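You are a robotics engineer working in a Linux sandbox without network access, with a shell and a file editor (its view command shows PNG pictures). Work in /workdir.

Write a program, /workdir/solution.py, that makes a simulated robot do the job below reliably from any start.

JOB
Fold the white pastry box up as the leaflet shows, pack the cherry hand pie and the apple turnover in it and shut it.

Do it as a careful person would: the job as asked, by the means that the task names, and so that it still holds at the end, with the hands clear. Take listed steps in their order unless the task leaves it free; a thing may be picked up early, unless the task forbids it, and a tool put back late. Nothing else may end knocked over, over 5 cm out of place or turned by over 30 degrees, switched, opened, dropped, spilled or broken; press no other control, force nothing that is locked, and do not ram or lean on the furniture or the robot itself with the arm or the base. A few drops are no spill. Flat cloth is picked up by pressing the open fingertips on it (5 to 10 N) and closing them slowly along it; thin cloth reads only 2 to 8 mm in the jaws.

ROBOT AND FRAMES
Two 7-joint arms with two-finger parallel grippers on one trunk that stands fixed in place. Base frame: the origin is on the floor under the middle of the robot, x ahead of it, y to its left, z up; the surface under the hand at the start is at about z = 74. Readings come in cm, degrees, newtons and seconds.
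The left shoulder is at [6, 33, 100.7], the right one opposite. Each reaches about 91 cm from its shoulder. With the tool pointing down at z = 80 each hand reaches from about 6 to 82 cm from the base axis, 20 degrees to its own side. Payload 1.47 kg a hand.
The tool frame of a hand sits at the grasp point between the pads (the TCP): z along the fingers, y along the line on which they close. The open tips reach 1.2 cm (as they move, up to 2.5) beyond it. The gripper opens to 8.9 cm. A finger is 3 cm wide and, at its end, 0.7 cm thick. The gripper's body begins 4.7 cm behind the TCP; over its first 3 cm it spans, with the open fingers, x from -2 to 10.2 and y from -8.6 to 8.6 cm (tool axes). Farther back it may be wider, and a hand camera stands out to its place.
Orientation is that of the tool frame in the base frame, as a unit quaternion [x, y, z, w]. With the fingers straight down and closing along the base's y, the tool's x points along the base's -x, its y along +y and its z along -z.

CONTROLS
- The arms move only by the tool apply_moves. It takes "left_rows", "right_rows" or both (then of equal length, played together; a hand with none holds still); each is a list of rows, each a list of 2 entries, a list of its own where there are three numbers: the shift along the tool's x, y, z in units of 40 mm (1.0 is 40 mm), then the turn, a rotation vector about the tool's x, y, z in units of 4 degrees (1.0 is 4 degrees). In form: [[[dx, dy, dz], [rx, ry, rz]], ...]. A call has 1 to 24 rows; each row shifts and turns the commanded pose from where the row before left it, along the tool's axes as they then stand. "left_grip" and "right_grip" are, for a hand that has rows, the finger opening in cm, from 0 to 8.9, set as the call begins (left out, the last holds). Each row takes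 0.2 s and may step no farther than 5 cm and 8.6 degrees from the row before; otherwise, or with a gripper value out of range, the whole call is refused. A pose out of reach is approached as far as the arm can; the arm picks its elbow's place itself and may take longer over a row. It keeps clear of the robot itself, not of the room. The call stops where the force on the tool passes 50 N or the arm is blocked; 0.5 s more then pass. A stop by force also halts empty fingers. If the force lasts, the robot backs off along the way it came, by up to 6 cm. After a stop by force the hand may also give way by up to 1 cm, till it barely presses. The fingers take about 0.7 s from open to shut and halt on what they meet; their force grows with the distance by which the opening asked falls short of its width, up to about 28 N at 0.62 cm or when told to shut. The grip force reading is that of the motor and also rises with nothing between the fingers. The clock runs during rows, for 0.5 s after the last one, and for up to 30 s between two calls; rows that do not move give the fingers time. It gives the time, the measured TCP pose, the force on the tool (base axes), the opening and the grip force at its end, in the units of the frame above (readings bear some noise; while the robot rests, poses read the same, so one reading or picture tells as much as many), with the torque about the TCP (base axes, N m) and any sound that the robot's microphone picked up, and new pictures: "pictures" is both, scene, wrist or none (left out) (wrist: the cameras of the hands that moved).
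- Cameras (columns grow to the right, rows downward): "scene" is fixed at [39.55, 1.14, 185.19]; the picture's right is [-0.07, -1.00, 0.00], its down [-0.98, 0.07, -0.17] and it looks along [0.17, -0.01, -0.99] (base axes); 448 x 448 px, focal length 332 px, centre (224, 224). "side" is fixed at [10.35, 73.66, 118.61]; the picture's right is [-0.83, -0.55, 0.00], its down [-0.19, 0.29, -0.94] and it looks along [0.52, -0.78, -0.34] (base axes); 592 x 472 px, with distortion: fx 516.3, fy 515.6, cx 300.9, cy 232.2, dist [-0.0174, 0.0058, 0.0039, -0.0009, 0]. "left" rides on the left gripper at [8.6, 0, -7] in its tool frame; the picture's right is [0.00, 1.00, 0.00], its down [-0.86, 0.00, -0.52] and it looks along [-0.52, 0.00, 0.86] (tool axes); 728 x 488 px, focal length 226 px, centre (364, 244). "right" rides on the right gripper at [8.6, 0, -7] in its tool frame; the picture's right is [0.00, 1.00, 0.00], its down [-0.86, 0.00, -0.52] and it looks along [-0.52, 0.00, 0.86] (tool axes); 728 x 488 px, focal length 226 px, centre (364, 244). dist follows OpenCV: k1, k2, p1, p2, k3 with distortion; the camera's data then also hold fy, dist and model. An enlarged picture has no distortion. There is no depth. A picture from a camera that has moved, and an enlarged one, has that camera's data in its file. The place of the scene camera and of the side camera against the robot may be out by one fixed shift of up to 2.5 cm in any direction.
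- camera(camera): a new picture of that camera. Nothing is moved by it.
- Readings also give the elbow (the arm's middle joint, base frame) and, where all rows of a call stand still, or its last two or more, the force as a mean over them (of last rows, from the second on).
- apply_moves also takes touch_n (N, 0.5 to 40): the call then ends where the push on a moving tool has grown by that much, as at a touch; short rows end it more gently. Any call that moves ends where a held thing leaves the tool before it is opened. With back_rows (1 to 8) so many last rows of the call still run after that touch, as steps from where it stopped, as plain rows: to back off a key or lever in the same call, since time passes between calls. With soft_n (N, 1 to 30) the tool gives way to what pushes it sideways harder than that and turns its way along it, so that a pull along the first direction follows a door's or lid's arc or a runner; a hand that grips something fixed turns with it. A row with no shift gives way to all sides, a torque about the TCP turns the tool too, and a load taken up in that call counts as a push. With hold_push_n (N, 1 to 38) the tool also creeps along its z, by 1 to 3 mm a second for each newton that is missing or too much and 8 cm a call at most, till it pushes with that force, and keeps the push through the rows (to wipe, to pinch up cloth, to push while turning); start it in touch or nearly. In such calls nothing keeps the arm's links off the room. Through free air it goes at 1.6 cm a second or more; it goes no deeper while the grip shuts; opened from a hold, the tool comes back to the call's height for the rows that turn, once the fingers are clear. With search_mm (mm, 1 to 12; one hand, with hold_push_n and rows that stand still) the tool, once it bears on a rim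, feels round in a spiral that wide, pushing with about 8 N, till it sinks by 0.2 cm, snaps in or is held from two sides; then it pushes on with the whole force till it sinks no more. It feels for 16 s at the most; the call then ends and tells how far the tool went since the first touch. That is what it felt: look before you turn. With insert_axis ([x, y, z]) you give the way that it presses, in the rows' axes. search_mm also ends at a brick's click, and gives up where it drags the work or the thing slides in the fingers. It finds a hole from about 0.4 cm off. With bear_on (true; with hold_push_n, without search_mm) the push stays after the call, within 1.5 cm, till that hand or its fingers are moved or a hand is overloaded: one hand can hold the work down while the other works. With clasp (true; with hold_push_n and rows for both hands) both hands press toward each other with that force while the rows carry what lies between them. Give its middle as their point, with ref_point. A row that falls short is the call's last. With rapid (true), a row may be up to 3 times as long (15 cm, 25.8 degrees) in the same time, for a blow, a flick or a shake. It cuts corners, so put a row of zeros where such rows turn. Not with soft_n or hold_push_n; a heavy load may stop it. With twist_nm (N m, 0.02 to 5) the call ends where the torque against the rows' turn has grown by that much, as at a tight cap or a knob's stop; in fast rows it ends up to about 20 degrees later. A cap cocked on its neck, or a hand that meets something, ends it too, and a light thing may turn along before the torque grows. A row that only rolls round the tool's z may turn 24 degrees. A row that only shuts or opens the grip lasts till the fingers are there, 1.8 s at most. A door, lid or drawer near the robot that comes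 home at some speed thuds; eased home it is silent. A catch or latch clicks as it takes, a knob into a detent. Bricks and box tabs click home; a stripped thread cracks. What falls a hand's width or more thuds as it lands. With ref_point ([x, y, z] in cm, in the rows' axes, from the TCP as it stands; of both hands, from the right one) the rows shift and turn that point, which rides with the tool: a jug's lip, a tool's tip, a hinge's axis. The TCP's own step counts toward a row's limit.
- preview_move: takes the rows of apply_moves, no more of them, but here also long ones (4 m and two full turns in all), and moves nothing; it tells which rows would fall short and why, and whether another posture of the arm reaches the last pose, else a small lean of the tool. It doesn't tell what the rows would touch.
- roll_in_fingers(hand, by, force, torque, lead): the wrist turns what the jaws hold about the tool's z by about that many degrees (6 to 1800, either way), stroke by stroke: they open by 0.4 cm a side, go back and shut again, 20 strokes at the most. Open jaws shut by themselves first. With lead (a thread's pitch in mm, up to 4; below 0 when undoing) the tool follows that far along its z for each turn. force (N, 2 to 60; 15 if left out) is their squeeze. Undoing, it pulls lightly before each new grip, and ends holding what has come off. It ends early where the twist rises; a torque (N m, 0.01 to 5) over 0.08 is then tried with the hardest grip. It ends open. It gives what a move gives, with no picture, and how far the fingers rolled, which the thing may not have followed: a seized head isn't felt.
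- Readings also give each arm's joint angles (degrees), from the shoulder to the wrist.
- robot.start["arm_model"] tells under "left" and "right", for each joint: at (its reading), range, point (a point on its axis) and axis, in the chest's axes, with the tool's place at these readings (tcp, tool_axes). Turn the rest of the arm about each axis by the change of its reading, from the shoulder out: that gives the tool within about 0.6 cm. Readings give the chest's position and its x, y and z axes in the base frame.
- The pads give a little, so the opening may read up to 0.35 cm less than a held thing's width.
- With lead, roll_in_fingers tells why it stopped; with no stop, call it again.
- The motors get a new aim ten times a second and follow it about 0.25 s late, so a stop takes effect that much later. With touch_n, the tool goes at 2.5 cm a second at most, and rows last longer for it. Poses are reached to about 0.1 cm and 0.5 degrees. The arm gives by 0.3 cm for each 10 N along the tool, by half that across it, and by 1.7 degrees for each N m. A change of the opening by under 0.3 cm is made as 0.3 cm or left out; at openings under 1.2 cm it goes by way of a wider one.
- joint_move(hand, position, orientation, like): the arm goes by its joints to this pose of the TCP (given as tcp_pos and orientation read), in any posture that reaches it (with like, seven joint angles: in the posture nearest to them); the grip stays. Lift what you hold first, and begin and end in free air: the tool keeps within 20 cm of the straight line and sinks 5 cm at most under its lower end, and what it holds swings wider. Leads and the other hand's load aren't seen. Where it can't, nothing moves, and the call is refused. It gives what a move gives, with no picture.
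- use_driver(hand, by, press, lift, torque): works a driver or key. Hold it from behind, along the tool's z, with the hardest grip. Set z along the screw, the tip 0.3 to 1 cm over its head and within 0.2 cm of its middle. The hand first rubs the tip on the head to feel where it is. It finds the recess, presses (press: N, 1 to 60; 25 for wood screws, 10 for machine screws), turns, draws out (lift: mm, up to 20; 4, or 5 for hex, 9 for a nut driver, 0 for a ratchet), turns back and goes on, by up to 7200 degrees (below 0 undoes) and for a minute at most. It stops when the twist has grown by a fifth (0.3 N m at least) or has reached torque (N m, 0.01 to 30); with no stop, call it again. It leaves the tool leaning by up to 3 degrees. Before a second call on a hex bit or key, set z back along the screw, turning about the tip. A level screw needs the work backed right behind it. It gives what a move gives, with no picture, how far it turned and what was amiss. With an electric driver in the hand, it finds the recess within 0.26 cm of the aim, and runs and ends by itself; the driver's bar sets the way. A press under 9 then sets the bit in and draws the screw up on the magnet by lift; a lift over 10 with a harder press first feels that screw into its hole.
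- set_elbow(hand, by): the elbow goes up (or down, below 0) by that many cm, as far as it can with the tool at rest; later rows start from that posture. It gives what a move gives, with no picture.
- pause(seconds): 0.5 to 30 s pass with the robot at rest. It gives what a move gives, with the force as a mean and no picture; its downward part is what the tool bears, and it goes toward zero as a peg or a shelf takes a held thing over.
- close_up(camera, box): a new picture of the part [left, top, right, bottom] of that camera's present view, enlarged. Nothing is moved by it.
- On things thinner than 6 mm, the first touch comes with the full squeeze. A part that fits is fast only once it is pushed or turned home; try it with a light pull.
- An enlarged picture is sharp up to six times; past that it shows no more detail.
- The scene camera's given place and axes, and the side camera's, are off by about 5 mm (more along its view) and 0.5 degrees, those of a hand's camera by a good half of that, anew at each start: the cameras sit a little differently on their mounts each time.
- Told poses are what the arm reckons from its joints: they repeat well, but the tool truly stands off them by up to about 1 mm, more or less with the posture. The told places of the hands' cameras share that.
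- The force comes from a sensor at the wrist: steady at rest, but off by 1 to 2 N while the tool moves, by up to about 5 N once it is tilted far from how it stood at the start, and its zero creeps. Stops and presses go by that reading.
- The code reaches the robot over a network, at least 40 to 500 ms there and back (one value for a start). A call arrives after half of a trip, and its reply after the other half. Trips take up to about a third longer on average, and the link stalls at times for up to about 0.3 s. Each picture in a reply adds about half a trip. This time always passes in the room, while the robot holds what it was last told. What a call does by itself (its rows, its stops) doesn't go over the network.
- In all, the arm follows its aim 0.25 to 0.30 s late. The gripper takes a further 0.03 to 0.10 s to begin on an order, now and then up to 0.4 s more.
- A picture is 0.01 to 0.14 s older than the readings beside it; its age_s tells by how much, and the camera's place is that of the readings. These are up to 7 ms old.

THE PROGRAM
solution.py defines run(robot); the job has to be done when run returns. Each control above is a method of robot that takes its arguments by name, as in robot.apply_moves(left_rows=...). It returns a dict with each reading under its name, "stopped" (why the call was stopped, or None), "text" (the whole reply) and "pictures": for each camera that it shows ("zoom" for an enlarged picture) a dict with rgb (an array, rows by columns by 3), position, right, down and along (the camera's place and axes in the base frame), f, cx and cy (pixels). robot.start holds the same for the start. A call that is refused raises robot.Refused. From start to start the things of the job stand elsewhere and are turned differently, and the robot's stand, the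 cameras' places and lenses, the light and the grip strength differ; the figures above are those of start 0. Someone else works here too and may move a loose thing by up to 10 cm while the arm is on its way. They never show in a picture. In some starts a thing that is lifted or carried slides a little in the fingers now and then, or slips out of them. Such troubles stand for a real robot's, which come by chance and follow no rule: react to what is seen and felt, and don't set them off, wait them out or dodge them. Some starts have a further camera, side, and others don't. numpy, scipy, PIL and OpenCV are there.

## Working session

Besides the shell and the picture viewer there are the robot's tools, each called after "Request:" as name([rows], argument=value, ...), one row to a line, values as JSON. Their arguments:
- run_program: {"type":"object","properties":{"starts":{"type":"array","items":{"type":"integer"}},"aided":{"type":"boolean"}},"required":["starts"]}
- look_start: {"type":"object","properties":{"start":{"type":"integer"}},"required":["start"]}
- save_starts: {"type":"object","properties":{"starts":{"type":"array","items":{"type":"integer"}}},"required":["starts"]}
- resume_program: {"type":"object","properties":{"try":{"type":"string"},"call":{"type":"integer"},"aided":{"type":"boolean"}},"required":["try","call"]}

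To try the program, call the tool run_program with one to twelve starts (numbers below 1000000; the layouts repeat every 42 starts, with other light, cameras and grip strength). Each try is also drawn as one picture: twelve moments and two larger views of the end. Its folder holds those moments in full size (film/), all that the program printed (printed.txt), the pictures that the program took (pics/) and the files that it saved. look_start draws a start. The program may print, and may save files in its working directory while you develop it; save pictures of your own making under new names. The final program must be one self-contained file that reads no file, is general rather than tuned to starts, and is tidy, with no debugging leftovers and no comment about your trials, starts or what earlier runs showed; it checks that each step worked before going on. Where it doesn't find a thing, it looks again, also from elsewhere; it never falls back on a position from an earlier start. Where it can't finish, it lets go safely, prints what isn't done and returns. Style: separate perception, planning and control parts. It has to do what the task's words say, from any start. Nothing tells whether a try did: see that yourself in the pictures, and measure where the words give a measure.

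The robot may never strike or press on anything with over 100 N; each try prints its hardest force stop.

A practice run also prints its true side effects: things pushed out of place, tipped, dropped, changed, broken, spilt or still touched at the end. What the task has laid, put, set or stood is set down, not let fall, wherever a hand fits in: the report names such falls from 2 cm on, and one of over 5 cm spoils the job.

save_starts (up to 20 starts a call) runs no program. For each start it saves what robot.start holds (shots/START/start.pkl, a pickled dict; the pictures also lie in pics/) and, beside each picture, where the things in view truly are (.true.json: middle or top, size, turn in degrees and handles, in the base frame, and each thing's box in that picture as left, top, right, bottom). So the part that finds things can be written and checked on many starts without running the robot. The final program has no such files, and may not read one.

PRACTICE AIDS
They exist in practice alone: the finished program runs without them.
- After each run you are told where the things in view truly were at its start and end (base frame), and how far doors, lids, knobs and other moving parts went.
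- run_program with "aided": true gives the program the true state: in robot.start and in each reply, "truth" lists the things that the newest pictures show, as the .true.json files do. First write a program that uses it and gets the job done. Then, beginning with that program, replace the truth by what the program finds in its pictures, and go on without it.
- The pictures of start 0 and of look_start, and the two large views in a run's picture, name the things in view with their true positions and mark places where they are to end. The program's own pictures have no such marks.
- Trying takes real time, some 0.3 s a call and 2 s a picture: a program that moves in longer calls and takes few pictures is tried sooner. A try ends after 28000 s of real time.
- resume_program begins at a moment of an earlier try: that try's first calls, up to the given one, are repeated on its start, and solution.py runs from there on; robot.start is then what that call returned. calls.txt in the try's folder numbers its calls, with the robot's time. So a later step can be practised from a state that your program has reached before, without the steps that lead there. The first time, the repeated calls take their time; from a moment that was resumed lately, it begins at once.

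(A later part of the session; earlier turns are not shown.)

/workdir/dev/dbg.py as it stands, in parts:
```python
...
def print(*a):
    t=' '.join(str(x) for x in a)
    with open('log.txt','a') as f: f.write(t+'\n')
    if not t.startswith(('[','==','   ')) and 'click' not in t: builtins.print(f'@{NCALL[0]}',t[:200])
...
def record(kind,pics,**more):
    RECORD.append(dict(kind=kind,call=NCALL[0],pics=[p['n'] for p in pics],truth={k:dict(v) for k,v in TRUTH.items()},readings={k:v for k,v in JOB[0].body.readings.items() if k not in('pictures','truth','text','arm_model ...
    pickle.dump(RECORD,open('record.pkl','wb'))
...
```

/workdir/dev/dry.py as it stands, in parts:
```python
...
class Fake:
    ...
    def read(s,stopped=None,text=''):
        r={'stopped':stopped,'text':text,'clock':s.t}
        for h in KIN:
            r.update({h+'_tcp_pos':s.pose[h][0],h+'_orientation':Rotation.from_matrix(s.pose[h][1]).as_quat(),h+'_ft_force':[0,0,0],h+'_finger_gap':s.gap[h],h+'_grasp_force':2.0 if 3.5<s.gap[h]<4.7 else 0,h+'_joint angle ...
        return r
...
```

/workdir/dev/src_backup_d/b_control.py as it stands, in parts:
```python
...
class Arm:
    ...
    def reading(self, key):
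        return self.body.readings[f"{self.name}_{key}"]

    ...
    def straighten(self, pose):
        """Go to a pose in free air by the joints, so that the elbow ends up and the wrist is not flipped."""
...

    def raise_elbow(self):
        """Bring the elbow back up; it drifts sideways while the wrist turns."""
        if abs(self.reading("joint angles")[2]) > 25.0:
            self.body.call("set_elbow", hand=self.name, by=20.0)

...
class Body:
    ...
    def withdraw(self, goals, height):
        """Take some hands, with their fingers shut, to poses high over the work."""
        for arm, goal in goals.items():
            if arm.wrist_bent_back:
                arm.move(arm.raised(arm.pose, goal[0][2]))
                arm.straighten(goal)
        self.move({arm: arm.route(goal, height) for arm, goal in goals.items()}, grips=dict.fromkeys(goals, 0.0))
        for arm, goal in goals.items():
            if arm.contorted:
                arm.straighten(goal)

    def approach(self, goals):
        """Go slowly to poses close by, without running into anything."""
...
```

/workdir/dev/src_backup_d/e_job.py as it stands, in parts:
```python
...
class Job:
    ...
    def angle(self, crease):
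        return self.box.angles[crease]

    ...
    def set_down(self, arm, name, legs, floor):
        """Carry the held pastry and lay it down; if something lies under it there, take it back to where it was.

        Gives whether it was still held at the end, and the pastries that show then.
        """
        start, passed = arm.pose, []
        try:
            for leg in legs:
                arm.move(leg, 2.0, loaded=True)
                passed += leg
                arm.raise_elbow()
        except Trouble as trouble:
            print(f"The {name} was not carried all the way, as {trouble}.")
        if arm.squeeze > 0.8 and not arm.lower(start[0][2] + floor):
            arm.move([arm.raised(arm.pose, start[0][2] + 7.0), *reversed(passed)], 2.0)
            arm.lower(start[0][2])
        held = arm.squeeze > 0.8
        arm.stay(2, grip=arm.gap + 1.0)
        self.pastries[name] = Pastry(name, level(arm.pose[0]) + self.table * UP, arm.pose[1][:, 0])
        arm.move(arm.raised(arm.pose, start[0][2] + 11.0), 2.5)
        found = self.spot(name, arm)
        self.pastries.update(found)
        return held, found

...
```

```bash
cd /workdir; python3 - <<'E'
def sub(f,a,b):
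    s=open(f).read(); assert s.count(a)==1,(f,a,s.count(a)); open(f,'w').write(s.replace(a,b))
B='src/b_control.py'
sub(B,'''            if arm.contorted:
                arm.straighten(goal)
''','''            if arm.contorted:
                arm.straighten(goal)
            arm.raise_elbow(35.0)
''')
sub(B,'''    def raise_elbow(self):
        """Bring the elbow back up; it drifts sideways while the wrist turns."""
        if abs(self.reading("joint angles")[2]) > 25.0:
''','''    def raise_elbow(self, drift):
        """Bring the elbow back up if it has drifted sideways by more than some angle."""
        if abs(self.reading("joint angles")[2]) > drift:
''')
sub('src/e_job.py','arm.raise_elbow()','arm.raise_elbow(25.0)')
E
dev/res.py 067_start19 4 8
```

```text
resume 067_start19 call 126
```

Request:
resume_program(try="067_start19", call=126, aided=true)

```text
start 19: the program ran to its end; ended at 816 s after 222 calls; force stops 0; side effects: none; picture: runs/068_start19/film.png
truly, at the start (base frame, cm): white pastry box middle [52.8, 3.1, 74.1], turned -157.0 degrees; cherry hand pie middle [60.8, 38.9, 75.0], turned -101.0 degrees; white pastry box inside top [52.8, 3.0, 74.2], turned -157.0 degrees; apple turnover middle [78.0, -39.6, 75.0], turned -16.0 degrees; white pastry box inner wall middle [46.0, 19.3, 74.1], turned to 0.0 degrees (shut 90.0, open 0.0); white pastry box wall top middle [47.1, 16.6, 74.1], turned to 0.0 degrees (shut 90.0, open 0.0); white pastry box front wall middle [48.3, 13.9, 74.1], turned to 0.0 degrees (shut 90.0, open 0.0); white pastry box left front ear middle [59.1, 18.4, 74.1], turned to -0.0 degrees (shut 90.0, open 0.0); white pastry box right front ear middle [37.4, 9.3, 74.1], turned to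 -0.0 degrees (shut 90.0, open 0.0); white pastry box left side middle [63.7, 7.7, 74.1], turned to -0.0 degrees (shut 90.0, open 0.0); white pastry box right side middle [41.9, -1.4, 74.1], turned to 0.0 degrees (shut 90.0, open 0.0); leaflet middle [80.0, 10.3, 87.3], turned -82.0 degrees
truly, at the end (base frame, cm): white pastry box middle [44.1, 6.1, 74.1], turned 180.0 degrees; cherry hand pie middle [60.8, 38.9, 75.0], turned -101.0 degrees; white pastry box inside top [44.1, 6.0, 74.2], turned 180.0 degrees; apple turnover middle [72.7, -38.8, 75.0], turned -39.0 degrees; white pastry box lid flap middle [44.0, -7.8, 96.4], turned to 57.7 degrees (shut 90.0, open 0.0); white pastry box lid middle [44.0, -8.1, 86.4], turned to 35.6 degrees (shut 90.0, open 0.0); white pastry box right lid wing middle [35.5, -6.0, 87.1], turned to 94.2 degrees (shut 90.0, open 0.0); white pastry box left lid wing middle [52.6, -6.0, 87.1], turned to 95.1 degrees (shut 90.0, open 0.0); white pastry box wall top middle [44.1, 14.9, 79.5], turned to 86.0 degrees (shut 90.0, open 0.0); white pastry box back wall middle [44.1, -4.8, 76.0], turned to 44.9 degrees (shut 90.0, open 0.0); white pastry box front wall middle [44.1, 15.1, 76.8], turned to 89.5 degrees (shut 90.0, open 0.0); white pastry box right back ear middle [37.8, -2.5, 76.8], turned to 91.3 degrees (shut 90.0, open 0.0); white pastry box inner wall middle [44.1, 14.6, 76.9], turned to 93.2 degrees (shut 90.0, open 0.0); white pastry box right front ear middle [37.9, 14.9, 76.8], turned to 89.6 degrees (shut 90.0, open 0.0); white pastry box left back ear middle [50.3, -2.5, 76.8], turned to 91.1 degrees (shut 90.0, open 0.0); white pastry box left front ear middle [50.3, 14.9, 76.8], turned to 89.6 degrees (shut 90.0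, open 0.0)
truly, parts that move: white pastry box inner wall turns from 90 (shut) to 0 (open) degrees: 0 at the start, -0.3 to 137.7 on the way, 93.2 at the end; white pastry box wall top turns from 90 (shut) to 0 (open) degrees: 0 at the start, -0.1 to 89 on the way, 86 at the end; white pastry box front wall turns from 90 (shut) to 0 (open) degrees: 0 at the start, 0 to 90.5 on the way, 89.5 at the end; white pastry box left front ear turns from 90 (shut) to 0 (open) degrees: -0 at the start, -74 to 143.9 on the way, 89.6 at the end; white pastry box right front ear turns from 90 (shut) to 0 (open) degrees: -0 at the start, -76.3 to 147.6 on the way, 89.6 at the end; white pastry box left side turns from 90 (shut) to 0 (open) degrees: -0 at the start, -0 to 163 on the way, 89.2 at the end; white pastry box right side turns from 90 (shut) to 0 (open) degrees: 0 at the start, 0 to 163.8 on the way, 89.2 at the end; white pastry box right lid wing turns from 90 (shut) to 0 (open) degrees: 0 at the start, 0 to 170.1 on the way, 94.2 at the end
@128   !! 128 right hand out of reach, : row 1
@348 DONE
```

```bash
cd /workdir; cut -c1-150 runs/068_start19/log.txt
```

```text
== 4 raising the front wall @126
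[128] set_elbow right [ 87 -24 -56 127 -21  69  38] -> [ 58 -14 -32 127  -9  66  27] dt 1.6 
  !! 128 right hand out of reach, : row 1
[134] 317s r (44.0,2.9,-87) NS=79 FS=80 NFE=81 FFE=79 NBE=83 FBE=78 | q 0.99 err -0.10 -0.11 -0.0  cpu 0.1
[145] joint_move right [ 48 -27  -2 148  17  36 119] -> [ 24 -13  -1 127   0  66  20] dt 2.9 
[148] 344s lr (44.0,2.9,-87) FW=14 | q 0.99 err -0.12 -0.10 -0.4  cpu 0.9
[154] 357s l (44.2,3.2,-88)  | q 0.97 err -0.12 -0.08 +0.5  cpu 0.1
[160] 374s l (44.2,3.2,-87) FW=42 | q 0.97 err -0.09 -0.04 -0.5  cpu 0.3
== 5 locking the inner wall @160
[170] 397s lr (44.0,3.2,-87) FW=40 IW=45 | q 0.96 err -0.12 -0.10 -0.4  cpu 1.2
[176] 410s l (44.2,3.5,-88)  | q 0.93 err -0.06 -0.08 +0.4  cpu 0.1
[186] 433s l (44.2,3.5,-87) NS=91 FS=89 NFE=87 FFE=86 | q 0.93 err -0.12 +0.00 -0.2  cpu 0.8
  !! 209 heard: click, click
[214] joint_move right [ 33 -23  16 146  10  30 -55] -> [ 22 -12   2 126   0  66  20] dt 2.4 
[217] 494s lr (44.3,3.9,-88) NFE=90 FFE=90 FW=90 WT=93 IW=91 | q 0.98 err -0.08 -0.07 +0.2  cpu 1.1
== 6 raising the back wall @217
[223] 507s r (44.5,3.7,-88) WT=90 | q 0.97 err -0.17 -0.10 +0.2  cpu 0.1
[229] 522s r (44.5,3.7,-88) NBE=96 | q 0.96 err -0.20 -0.07 +0.2  cpu 0.4
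[235] 540s r (44.5,3.6,-88) FBE=92 | q 0.96 err -0.21 -0.05 +0.2  cpu 0.4
[239] pastries c [60.5 39.1] -98 err 0.4 +4 a [ 77.3 -39.3] -13 err 0.8 +2
[240] joint_move right [ 17 -42  -4 140 -14  49  19] -> [-5 29  0 65  0 73  0] dt 5.7 
[242] pastries a [ 77.8 -39.3] -14 err 0.4 +2
[249] pastries a [ 72.5 -38.5] -36 err 0.4 +3
[252] 573s lr (44.4,3.8,-88)  | q 0.97 err -0.13 -0.06 +0.3  cpu 0.1
[262] 594s lr (41.3,33.6,-90)  | q 0.92 err -0.15 -0.06 -0.1  cpu 0.1
[268] 607s r (41.2,33.6,-90)  | q 0.98 err -0.16 -0.09 -0.1  cpu 0.1
[276] joint_move right [ 40 -41  22 160  47  27 -45] -> [53 20  1 88  0 72 55] dt 2.9 
[278] 638s r (41.2,33.6,-90) BW=28 | q 0.93 err -0.16 -0.06 -0.1  cpu 0.5
== 7 folding the lid's wings and flap @278
[287] 659s r (41.2,33.5,-90) FWG=44 | q 0.95 err -0.17 -0.04 -0.0  cpu 0.2
[296] 677s r (41.3,33.5,-90) FL=59 | q 0.93 err -0.14 -0.02 -0.1  cpu 0.2
[316] 737s lr (41.3,33.6,-90) BW=22 NW=94 FWG=98 | q 0.89 err -0.10 -0.10 -0.1  cpu 1.2
== 8 standing the lid up @316
[320] pastries c [60.9 39.1] -98 err 0.3 +4 a [ 72.4 -38.6] -45 err 0.4 -6
[323] 748s lr (41.3,33.7,-90)  | q 0.87 err -0.10 -0.19 -0.0  cpu 0.1
[333] 770s lr (44.1,6.1,-90)  | q 0.92 err -0.14 -0.09 -0.1  cpu 0.1
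[348] 815s lr (43.9,6.1,-90) BW=46 LID=35 | q 0.92 err -0.15 -0.02 -0.0  cpu 1.6
DONE
```

```bash
cd /workdir; python3 - <<'E'
import pickle,glob,numpy as np
for d in sorted(glob.glob('runs/05[26]_start*')+glob.glob('runs/06[037]_start*')):
    R=pickle.load(open(d+'/record.pkl','rb')); S=pickle.load(open(d+'/states.pkl','rb'))
    step=lambda c:max([i for i in S if S[i]['call']<c],default=0)
    t=''
    for k in ('white pastry box','cherry hand pie','apple turnover'):
        last=None
        for r in R:
            if k in r['truth']:
                p=np.array(r['truth'][k]['centre'][:2])
                if last is not None and np.linalg.norm(p-last)>2.0:
                    s=step(r['call'])
                    if not (k[0]=='w' and s in(6,8)) and not(k[0]!='w' and s in (9,10) and r['truth'][k]['centre'][2]>75.1): t+=f" {k[0]}{s}@{r['call']}:({p[0]-last[0]:+.0f},{p[1]-last[1]:+.0f})"
                last=p
    print(d[5:],t)
E
```

```text
052_start1  w1@37:(-11,+8) w9@349:(+1,+6) w9@357:(+0,+4) w9@361:(+0,+4) w9@364:(+0,+2) w9@374:(+0,+9) w9@378:(+0,+3) w9@381:(+0,+4) w9@391:(+0,+6) w9@401:(+0,+3) c9@336:(-4,+1)
052_start10  w1@51:(-6,-5) w3@107:(+2,-2) c1@40:(-0,+7) a10@404:(-6,+0)
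052_start18  w0@21:(+3,-0) w1@35:(-4,-1) w3@91:(+3,+3) w3@105:(-3,-3) a10@402:(-7,+49)
052_start19  w1@36:(-8,-0) a10@359:(-5,+1)
056_start0  w1@37:(-10,+7)
056_start2  w1@36:(-1,+11) c6@234:(-17,+0)
056_start3  w1@52:(-10,-0) c1@42:(-0,+9) a6@256:(-12,-1)
056_start4  w1@35:(-8,-10) a6@238:(-8,-1) a10@374:(-6,+6)
056_start5  w1@35:(-8,-5) a6@240:(-10,-1)
056_start6  w1@36:(-11,-6)
060_start11  w1@36:(-11,-5) c6@239:(-8,-0)
060_start12  w1@56:(-6,+6) c1@46:(+3,+6)
060_start7  w1@35:(-7,-5)
060_start8  w1@52:(-8,+1) a1@42:(+4,-0)
060_start9  w1@55:(-8,-18) w1@62:(-1,-2) c6@257:(-10,-3) a1@44:(+11,-15)
063_start1  w1@38:(-11,+8)
063_start10  w1@55:(-6,-5) w3@114:(+3,-2) w3@128:(-4,+2) c1@44:(-0,+7) a6@287:(-6,+0)
063_start13  w1@53:(-7,-8) a1@42:(+12,-7)
063_start14  w1@37:(-12,-3) w1@44:(-2,+0) a6@248:(-6,-0)
063_start15  w1@36:(-10,+3) c6@242:(-7,+0) a6@252:(-6,+0) a10@391:(-21,+14)
063_start9  w1@55:(-8,-18) w1@62:(-1,-2) c6@259:(-10,-3) a1@44:(+11,-15)
067_start1  w1@37:(-11,+8) a6@247:(-13,+0)
067_start17  w1@55:(-8,+5) c1@44:(+2,+5)
067_start18  w0@21:(+3,-0) w1@35:(-4,-1)
067_start19  w1@36:(-8,-0) a6@243:(-6,+1)
067_start45  w1@57:(-10,+0) c1@47:(-0,+9) a6@267:(-12,-1)
067_start48  w1@37:(-11,-5)
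067_start52  w1@55:(-6,-5) c1@44:(-0,+7) a6@268:(-6,-0)
067_start58  w1@57:(-7,+8) c1@45:(+4,+7)
```

```bash
cd /workdir; cat src/*.py > solution.py; python3 -m py_compile solution.py && echo ok; wc -l solution.py src/*.py; grep -n "truth\|open(\|pickle\|dbg" solution.py | head
```

```text
ok
  1953 solution.py
   173 src/a_head.py
   265 src/b_control.py
   373 src/c1_model.py
   106 src/c2_pastry.py
   335 src/d_plan.py
   701 src/e_job.py
  3906 total
```

```bash
cd /workdir; sed -n 1,440p solution.py
```

```text
"""Fold the pastry box as the leaflet shows, pack both pastries and shut it.

The file has five parts: geometry, control of the arms, perception, planning
of the finger paths, and the job itself.  Lengths are in cm, angles in degrees.
"""
import re
from collections import namedtuple

import cv2
import numpy as np
from scipy import ndimage
from scipy.spatial.transform import Rotation


class Trouble(Exception):
    """A step cannot be done or did not work."""


# ======================================================================
# Geometry
# ======================================================================

UP = np.array([0.0, 0.0, 1.0])
AHEAD = np.array([1.0, 0.0, 0.0])
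TABLE_HEIGHT = 74.0

# The shut fingers form a blade; its end lies this far beyond the TCP.
TIP = 2.45
BLADE_HALF_WIDTH = 1.5
FINGER_THICKNESS = 0.65

# The blank, in its own frame: u across it, v from the front wall to the lid.
CARD = 0.16
HALF_U, HALF_V = 9.1, 8.97
SIDE_HEIGHT, WALL_HEIGHT = 5.45, 5.4
EAR_V = 8.71
RIM, INNER_HEIGHT = 0.48, 5.3
LID_LENGTH, LID_HALF_U = 17.2, 8.75
WING_HEIGHT, FLAP_HEIGHT = 4.7, 4.6
LID_V = HALF_V + WALL_HEIGHT
FLAP_V = LID_V + LID_LENGTH

NEAR, FAR = -1, 1
FRONT, BACK = -1, 1
SIDE = {NEAR: "near side", FAR: "far side"}
WING = {NEAR: "near wing", FAR: "far wing"}
EAR = {(NEAR, FRONT): "near front ear", (FAR, FRONT): "far front ear",
       (NEAR, BACK): "near back ear", (FAR, BACK): "far back ear"}
CREASES = [*SIDE.values(), *EAR.values(), "front wall", "rim", "inner wall",
           "back wall", "lid", "flap", *WING.values()]
TRAY = {*SIDE.values(), EAR[NEAR, FRONT], EAR[FAR, FRONT], "front wall", "rim", "inner wall"}

PIE, TURNOVER = "cherry hand pie", "apple turnover"
ARC = np.radians(np.linspace(0.0, 180.0, 13))
OUTLINES = {PIE: np.stack([4.65 * np.cos(ARC), 4.9 * np.sin(ARC) - 2.45], axis=1),
            TURNOVER: np.array([(4.75, -2.0), (0.4, 2.55), (-0.4, 2.55), (-4.75, -2.0), (-4.4, -2.55), (4.4, -2.55)])}


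def unit(vector):
    vector = np.asarray(vector, float)
    return vector / np.linalg.norm(vector)


def level(vector):
    return np.array([vector[0], vector[1], 0.0])


def sind(angle):
    return np.sin(np.radians(angle))


def cosd(angle):
    return np.cos(np.radians(angle))


def wrap(angle):
    return (angle + 180.0) % 360.0 - 180.0


def bearing(vector):
    return np.degrees(np.arctan2(vector[1], vector[0]))


def compass(angle):
    return np.array([cosd(angle), sind(angle), 0.0])


def turn(axis, angle):
    return Rotation.from_rotvec(unit(axis) * np.radians(angle)).as_matrix()


def rotvec(first, second):
    """The turn from one orientation to another, in the axes of the first."""
    return np.degrees(Rotation.from_matrix(first.T @ second).as_rotvec())


def aim(fingers, camera):
    """Tool axes with the fingers along one direction and the camera on the side of another."""
    z = unit(fingers)
    x = unit(np.asarray(camera, float) - z * np.dot(camera, z))
    return np.stack([x, np.cross(z, x), z], axis=1)


def leaning(away, tilt):
    """The way the fingers point when the hand leans off to one side."""
    return -UP * cosd(tilt) - unit(away) * sind(tilt)


def pose_at(point, axes, spot=(0.0, 0.0, TIP)):
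    """The tool pose that puts a spot of the tool (tool axes) on a point."""
    return np.asarray(point, float) - axes @ np.asarray(spot, float), axes


def shifted(pose, shift):
    return pose[0] + np.asarray(shift, float), pose[1]


def swung(pose, point, axis, angle):
    """A pose after a turn about a line."""
    rotation = turn(axis, angle)
    return point + rotation @ (pose[0] - point), rotation @ pose[1]


class Box:
    """Where the box lies and how far each crease is folded.

    Its u axis points away from the robot, v to the lid and w up from the table.
    """

    def __init__(self, origin, heading, angles=None):
        self.origin = np.array(origin, float)
        self.heading = wrap(heading)
        self.angles = dict(angles or dict.fromkeys(CREASES, 0.0))
        self.sense = 1 if self.heading > 0 else -1
        self.v = compass(heading)
        self.u = self.sense * np.cross(self.v, UP)
        self.axes = np.stack([self.u, self.v, UP], axis=1)

    def at(self, u, v, w=0.0):
        return self.origin + self.along(u, v, w)

    def along(self, u, v, w=0.0):
        return self.axes @ np.array([u, v, w], float)

    def rising(self, angle):
        """The direction of a panel that has turned up from v by an angle."""
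        return self.along(0.0, cosd(angle), sind(angle))

    def local(self, points):
        return (np.asarray(points, float) - self.origin) @ self.axes

    def folded(self, angles):
        """This box, with some creases at other angles."""
        return Box(self.origin, self.heading, {**self.angles, **angles})

    def towards(self, goal, share=1.0):
        """This box, moved a share of the way to where another lies."""
        return Box(self.origin + share * (goal.origin - self.origin),
                   self.heading + share * wrap(goal.heading - self.heading), self.angles)

    def offset(self, other):
        """How far and by what angle another box lies from this one."""
        return np.linalg.norm(level(other.origin - self.origin)), abs(wrap(other.heading - self.heading))


class Pastry(namedtuple("Pastry", "name centre direction")):
    """A pastry on the table; its straight side runs along `direction`, with the rest of it to the left."""

    @property
    def outline(self):
        return self.centre + OUTLINES[self.name] @ np.array([self.direction, np.cross(UP, self.direction)])


# ======================================================================
# Control
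# ======================================================================

STILL = [[0.0, 0.0, 0.0], [0.0, 0.0, 0.0]]
MAX_ROWS = 24
FAST, STEADY, SLOW = 4.5, 1.3, 0.6
SIDEWAYS_GIVE = 0.06
WRIST_LENGTH, ARM_REACH = 26.7, 68.5


class Arm:
    """One arm: its readings, and moves given as tool poses in the base frame."""

    def __init__(self, body, name, side):
        self.body, self.name, self.side = body, name, side
        self.shoulder = np.array([6.0, 33.0 * side, 100.7])

    def reading(self, key):
        return self.body.readings[f"{self.name}_{key}"]

    @property
    def pose(self):
        return (np.array(self.reading("tcp_pos"), float),
                Rotation.from_quat(self.reading("orientation")).as_matrix())

    @property
    def tip(self):
        position, axes = self.pose
        return position + TIP * axes[:, 2]

    @property
    def force(self):
        return np.array(self.reading("ft_force"), float)

    @property
    def gap(self):
        return self.reading("finger_gap")

    @property
    def squeeze(self):
        return self.reading("grasp_force")

    def bulk(self):
        """Balls (centre, radius) that cover the hand and the arm."""
        position, axes = self.pose
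        jaw = self.gap / 2
        balls = [((0.0, sign * y, z), radius) for sign in (1, -1)
                 for y, z, radius in ((jaw + 0.2, 1.2, 1.9), (jaw + 0.5, -0.8, 2.1), (jaw + 1.2, -3.0, 2.4),
                                      (2.8 + 0.7 * jaw, -6.0, 3.0))]
        balls += [((x, 0.0, z), radius) for x, z, radius in ((4.5, -8.0, 2.5), (8.6, -8.0, 3.3), (0.0, -8.0, 4.6),
                                                              (0.0, -12.0, 5.0), (0.0, -16.0, 5.2), (0.0, -20.0, 6.0))]
        wrist, elbow = position - 25.0 * axes[:, 2], np.array(self.reading("elbow"), float)
        links = [*np.linspace(wrist, elbow, 8), *np.linspace(elbow, self.shoulder, 6)]
        return [(position + axes @ centre, radius) for centre, radius in balls] + [(point, 8.5) for point in links]

    def reach(self, point):
        """The level distance of a point from the shoulder."""
        return np.linalg.norm(level(point - self.shoulder))

    def within_reach(self, pose):
        """A pose, drawn in towards the shoulder as far as the arm's length asks for."""
        wrist = pose[0] - WRIST_LENGTH * pose[1][:, 2] - self.shoulder
        excess = np.linalg.norm(level(wrist)) - np.sqrt(ARM_REACH ** 2 - wrist[2] ** 2)
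        return shifted(pose, -max(0.0, excess) * unit(level(wrist)))

    def raised(self, pose, height):
        """A pose that lies at a height at least."""
        return self.within_reach(shifted(pose, (height - pose[0][2]) * UP)) if height > pose[0][2] else pose

    def twist(self, position, axes):
        """How far the camera is turned from the way in which the arm reaches out."""
        upright = Rotation.align_vectors([-UP], [axes[:, 2]])[0].as_matrix()
        return wrap(bearing(upright @ axes[:, 0]) - bearing(position - 20.0 * axes[:, 2] - self.shoulder))

    def glide(self, start, goal):
        """A straight way between two poses on which the wrist turns clear of its stop."""
        wrist = self.side * self.reading("joint angles")[6]
        twists = [wrist + wrap(self.twist(*start) - wrist), self.twist(*goal)]
        count = 1 + int(max(np.linalg.norm(goal[0] - start[0]) / 13.0, abs(twists[1] - twists[0]) / 24.0))
        path = []
        for share in np.arange(1, count) / count:
            position = (1 - share) * start[0] + share * goal[0]
            axes = aim((1 - share) * start[1][:, 2] + share * goal[1][:, 2], AHEAD)
            miss = (1 - share) * twists[0] + share * twists[1] - self.twist(position, axes)
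            path.append((position, axes @ turn(UP, -miss)))
        return path + [goal]

    def route(self, goal, height):
        """A way to a pose by way of a safe height."""
        rise = self.raised(self.pose, height)
        return [rise, *self.glide(rise, self.raised(goal, height)), goal]

    @property
    def wrist_bent_back(self):
        return self.reading("joint angles")[5] < 10.0

    @property
    def contorted(self):
        angles = self.reading("joint angles")
        return self.wrist_bent_back or abs(angles[2]) > 70.0 or abs(angles[4]) > 70.0

    def straighten(self, pose):
        """Go to a pose in free air by the joints, so that the elbow ends up and the wrist is not flipped."""
        position, axes = pose
        outward = bearing(position - 20.0 * axes[:, 2] - self.shoulder)
        like = [-self.side * outward, 15.0, 0.0, 100.0, 0.0, 70.0, self.side * self.twist(*pose)]
        try:
            self.body.call("joint_move", hand=self.name, position=position.tolist(),
                           orientation=Rotation.from_matrix(axes).as_quat().tolist(), like=[float(a) for a in like])
        except Trouble as trouble:
            print(f"The {self.name} arm keeps its posture, as {trouble}.")

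    def raise_elbow(self, drift):
        """Bring the elbow back up if it has drifted sideways by more than some angle."""
        if abs(self.reading("joint angles")[2]) > drift:
            self.body.call("set_elbow", hand=self.name, by=20.0)

    def move(self, path, step=FAST, grip=None, **options):
        """Follow a pose or a list of poses.  Returns whether a touch ended the move."""
        path = [path] if isinstance(path, tuple) else path
        return self.body.move({self: path}, step, {self: grip}, **options)

    def shift(self, shift, step=FAST, **options):
        return self.move(shifted(self.pose, shift), step, **options)

    def approach(self, goal):
        self.body.approach({self: goal})

    def travel(self, goal, height, grip=None):
        """Go to a pose through free air; from the height of the walls on, the hand feels its way straight down."""
        above = shifted(goal, max(1.5, TABLE_HEIGHT + 9.5 - goal[0][2]) * UP)
        self.move(self.route(above, height), grip=grip)
        self.approach(goal)

    def lower(self, height):
        """Lower a load till it touches or the hand is at a height.  Returns whether it got about that far."""
        self.shift((height - self.pose[0][2]) * UP, SLOW, touch_n=2.5)
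        return self.pose[0][2] < height + 1.5

    def stay(self, rows=1, grip=None, **options):
        """Stand still for some rows, to work the fingers or to press."""
        if grip is not None:
            options[f"{self.name}_grip"] = grip
        self.body.call("apply_moves", **{f"{self.name}_rows": [STILL] * rows}, **options)

    def close_gently(self, start, steps):
        """Close the jaws in small steps till, once settled, they bear lightly.  Returns whether they hold something."""
        for gap in start - 0.3 * np.arange(1, steps + 1):
            self.stay(2, grip=float(gap))
            if self.squeeze > 0.9:
                self.stay(3)
                if self.squeeze > 2.4:
                    break
        return self.squeeze > 0.9

    def keeps_hold(self):
        """Whether the load is still in the jaws; a grip that has slackened is drawn up."""
        return self.squeeze > 1.5 or self.close_gently(self.gap, 1)

    def bear(self, force):
        """Press on what lies just under the fingers and stay pressing, with the sideways push eased off."""
        self.stay(4, hold_push_n=force)
        self.shift(SIDEWAYS_GIVE * level(self.force), settle=2, hold_push_n=force, bear_on=True)


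class Body:
    """The robot: its two arms, its cameras and its newest readings."""

    def __init__(self, robot):
        self.robot = robot
        self.readings = dict(robot.start)
        self.clicks = 0
        self.table_corner = None
        self.left, self.right = Arm(self, "left", 1), Arm(self, "right", -1)
        self.arms = (self.left, self.right)

    def call(self, control, **arguments):
        try:
            reply = getattr(self.robot, control)(**arguments)
        except self.robot.Refused as refusal:
            raise Trouble(f"the robot refused a call: {refusal}") from refusal
        self.readings.update(reply)
        self.clicks += sum(line.count("click") for line in reply["text"].splitlines() if line.startswith("heard"))
        return reply

    def picture(self, camera):
        return self.call("camera", camera=camera)["pictures"][camera]

    def withdraw(self, goals, height):
        """Take some hands, with their fingers shut, to poses high over the work."""
        for arm, goal in goals.items():
            if arm.wrist_bent_back:
                arm.move(arm.raised(arm.pose, goal[0][2]))
                arm.straighten(goal)
        self.move({arm: arm.route(goal, height) for arm, goal in goals.items()}, grips=dict.fromkeys(goals, 0.0))
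        for arm, goal in goals.items():
            if arm.contorted:
                arm.straighten(goal)
            arm.raise_elbow(35.0)

    def approach(self, goals):
        """Go slowly to poses close by, without running into anything."""
        if self.move({arm: [goal] for arm, goal in goals.items()}, SLOW, touch_n=10.0):
            raise Trouble("something is in the fingers' way")

    @staticmethod
    def stops_along(paths, step):
        """Poses one row apart that lead each arm through its path, all arms in step."""
        stops, now = [], {arm: arm.pose for arm in paths}
        for index in range(max(len(path) for path in paths.values())):
            goals = {arm: path[min(index, len(path) - 1)] for arm, path in paths.items()}
            legs = {arm: (goals[arm][0] - now[arm][0], rotvec(now[arm][1], goals[arm][1])) for arm in paths}
            parts = int(np.ceil(max(max(np.linalg.norm(shift) / step, np.linalg.norm(spin) / 8.4)
                                    for shift, spin in legs.values()) - 0.01))
            for share in np.arange(1, parts + 1) / max(parts, 1):
                stops.append({arm: (now[arm][0] + share * shift,
                                    now[arm][1] @ Rotation.from_rotvec(np.radians(share * spin)).as_matrix())
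                              for arm, (shift, spin) in legs.items()})
            if parts:
                now = goals
        return stops

    def meets_table(self, pose):
        """Whether the fingers would be in the table, whose near upper corner (x, z) is known once it is felt."""
        edge, top = self.table_corner or (np.inf, 0.0)
        corners = [pose[0] + pose[1] @ (x, 0.0, TIP) for x in (-BLADE_HALF_WIDTH, BLADE_HALF_WIDTH)]
        return any(x > edge - 0.1 and z < top - 0.4 for x, _, z in corners)

    @staticmethod
    def row(start, goal):
        return [(start[1].T @ (goal[0] - start[0]) / 4.0).tolist(), (rotvec(start[1], goal[1]) / 4.0).tolist()]

    def move(self, paths, step=FAST, grips=None, settle=0, loaded=False, **options):
        """Move one arm or both.  Returns whether a touch ended the move.

        A call stops when the fingers lose touch with what they held, and the move then
        goes on.  A `loaded` hand is checked for its load after each call.
        """
        stops = [{arm: arm.pose for arm in paths}, *self.stops_along(paths, step)]
        if "hold_push_n" not in options and any(self.meets_table(pose) for stop in stops[1:] for pose in stop.values()):
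            raise Trouble("the fingers would meet the table")
        stops += stops[-1:] * max(settle, 2 - len(stops))
        options.update({f"{arm.name}_grip": gap for arm, gap in (grips or {}).items() if gap is not None})
        for first in range(0, len(stops) - 1, MAX_ROWS):
            part = stops[first:first + MAX_ROWS + 1]
            rows = {f"{arm.name}_rows": [self.row(a[arm], b[arm]) for a, b in zip(part, part[1:])] for arm in paths}
            stopped = self.call("apply_moves", **rows, **options)["stopped"]
            if stopped and "as much as was asked" in stopped:
                return True
            if loaded and not all(arm.keeps_hold() for arm in paths):
                raise Trouble("it slipped out of the fingers")
            if stopped and "left the tool" in stopped:
                row = re.search(r"row (\d+)", stopped)
                rest = stops[first + (int(row.group(1)) if row else len(part) - 1):]
                return self.move({arm: [stop[arm] for stop in rest] for arm in paths}, step,
                                 settle=settle, loaded=loaded, **options)
            if stopped:
                raise Trouble(f"a move was stopped: {stopped}")
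        for arm, path in paths.items():
            if "hold_push_n" not in options and np.linalg.norm(arm.pose[0] - path[-1][0]) > 2.0:
                raise Trouble(f"the {arm.name} hand did not get where it was sent")
        return False


# ======================================================================
# Perception
```

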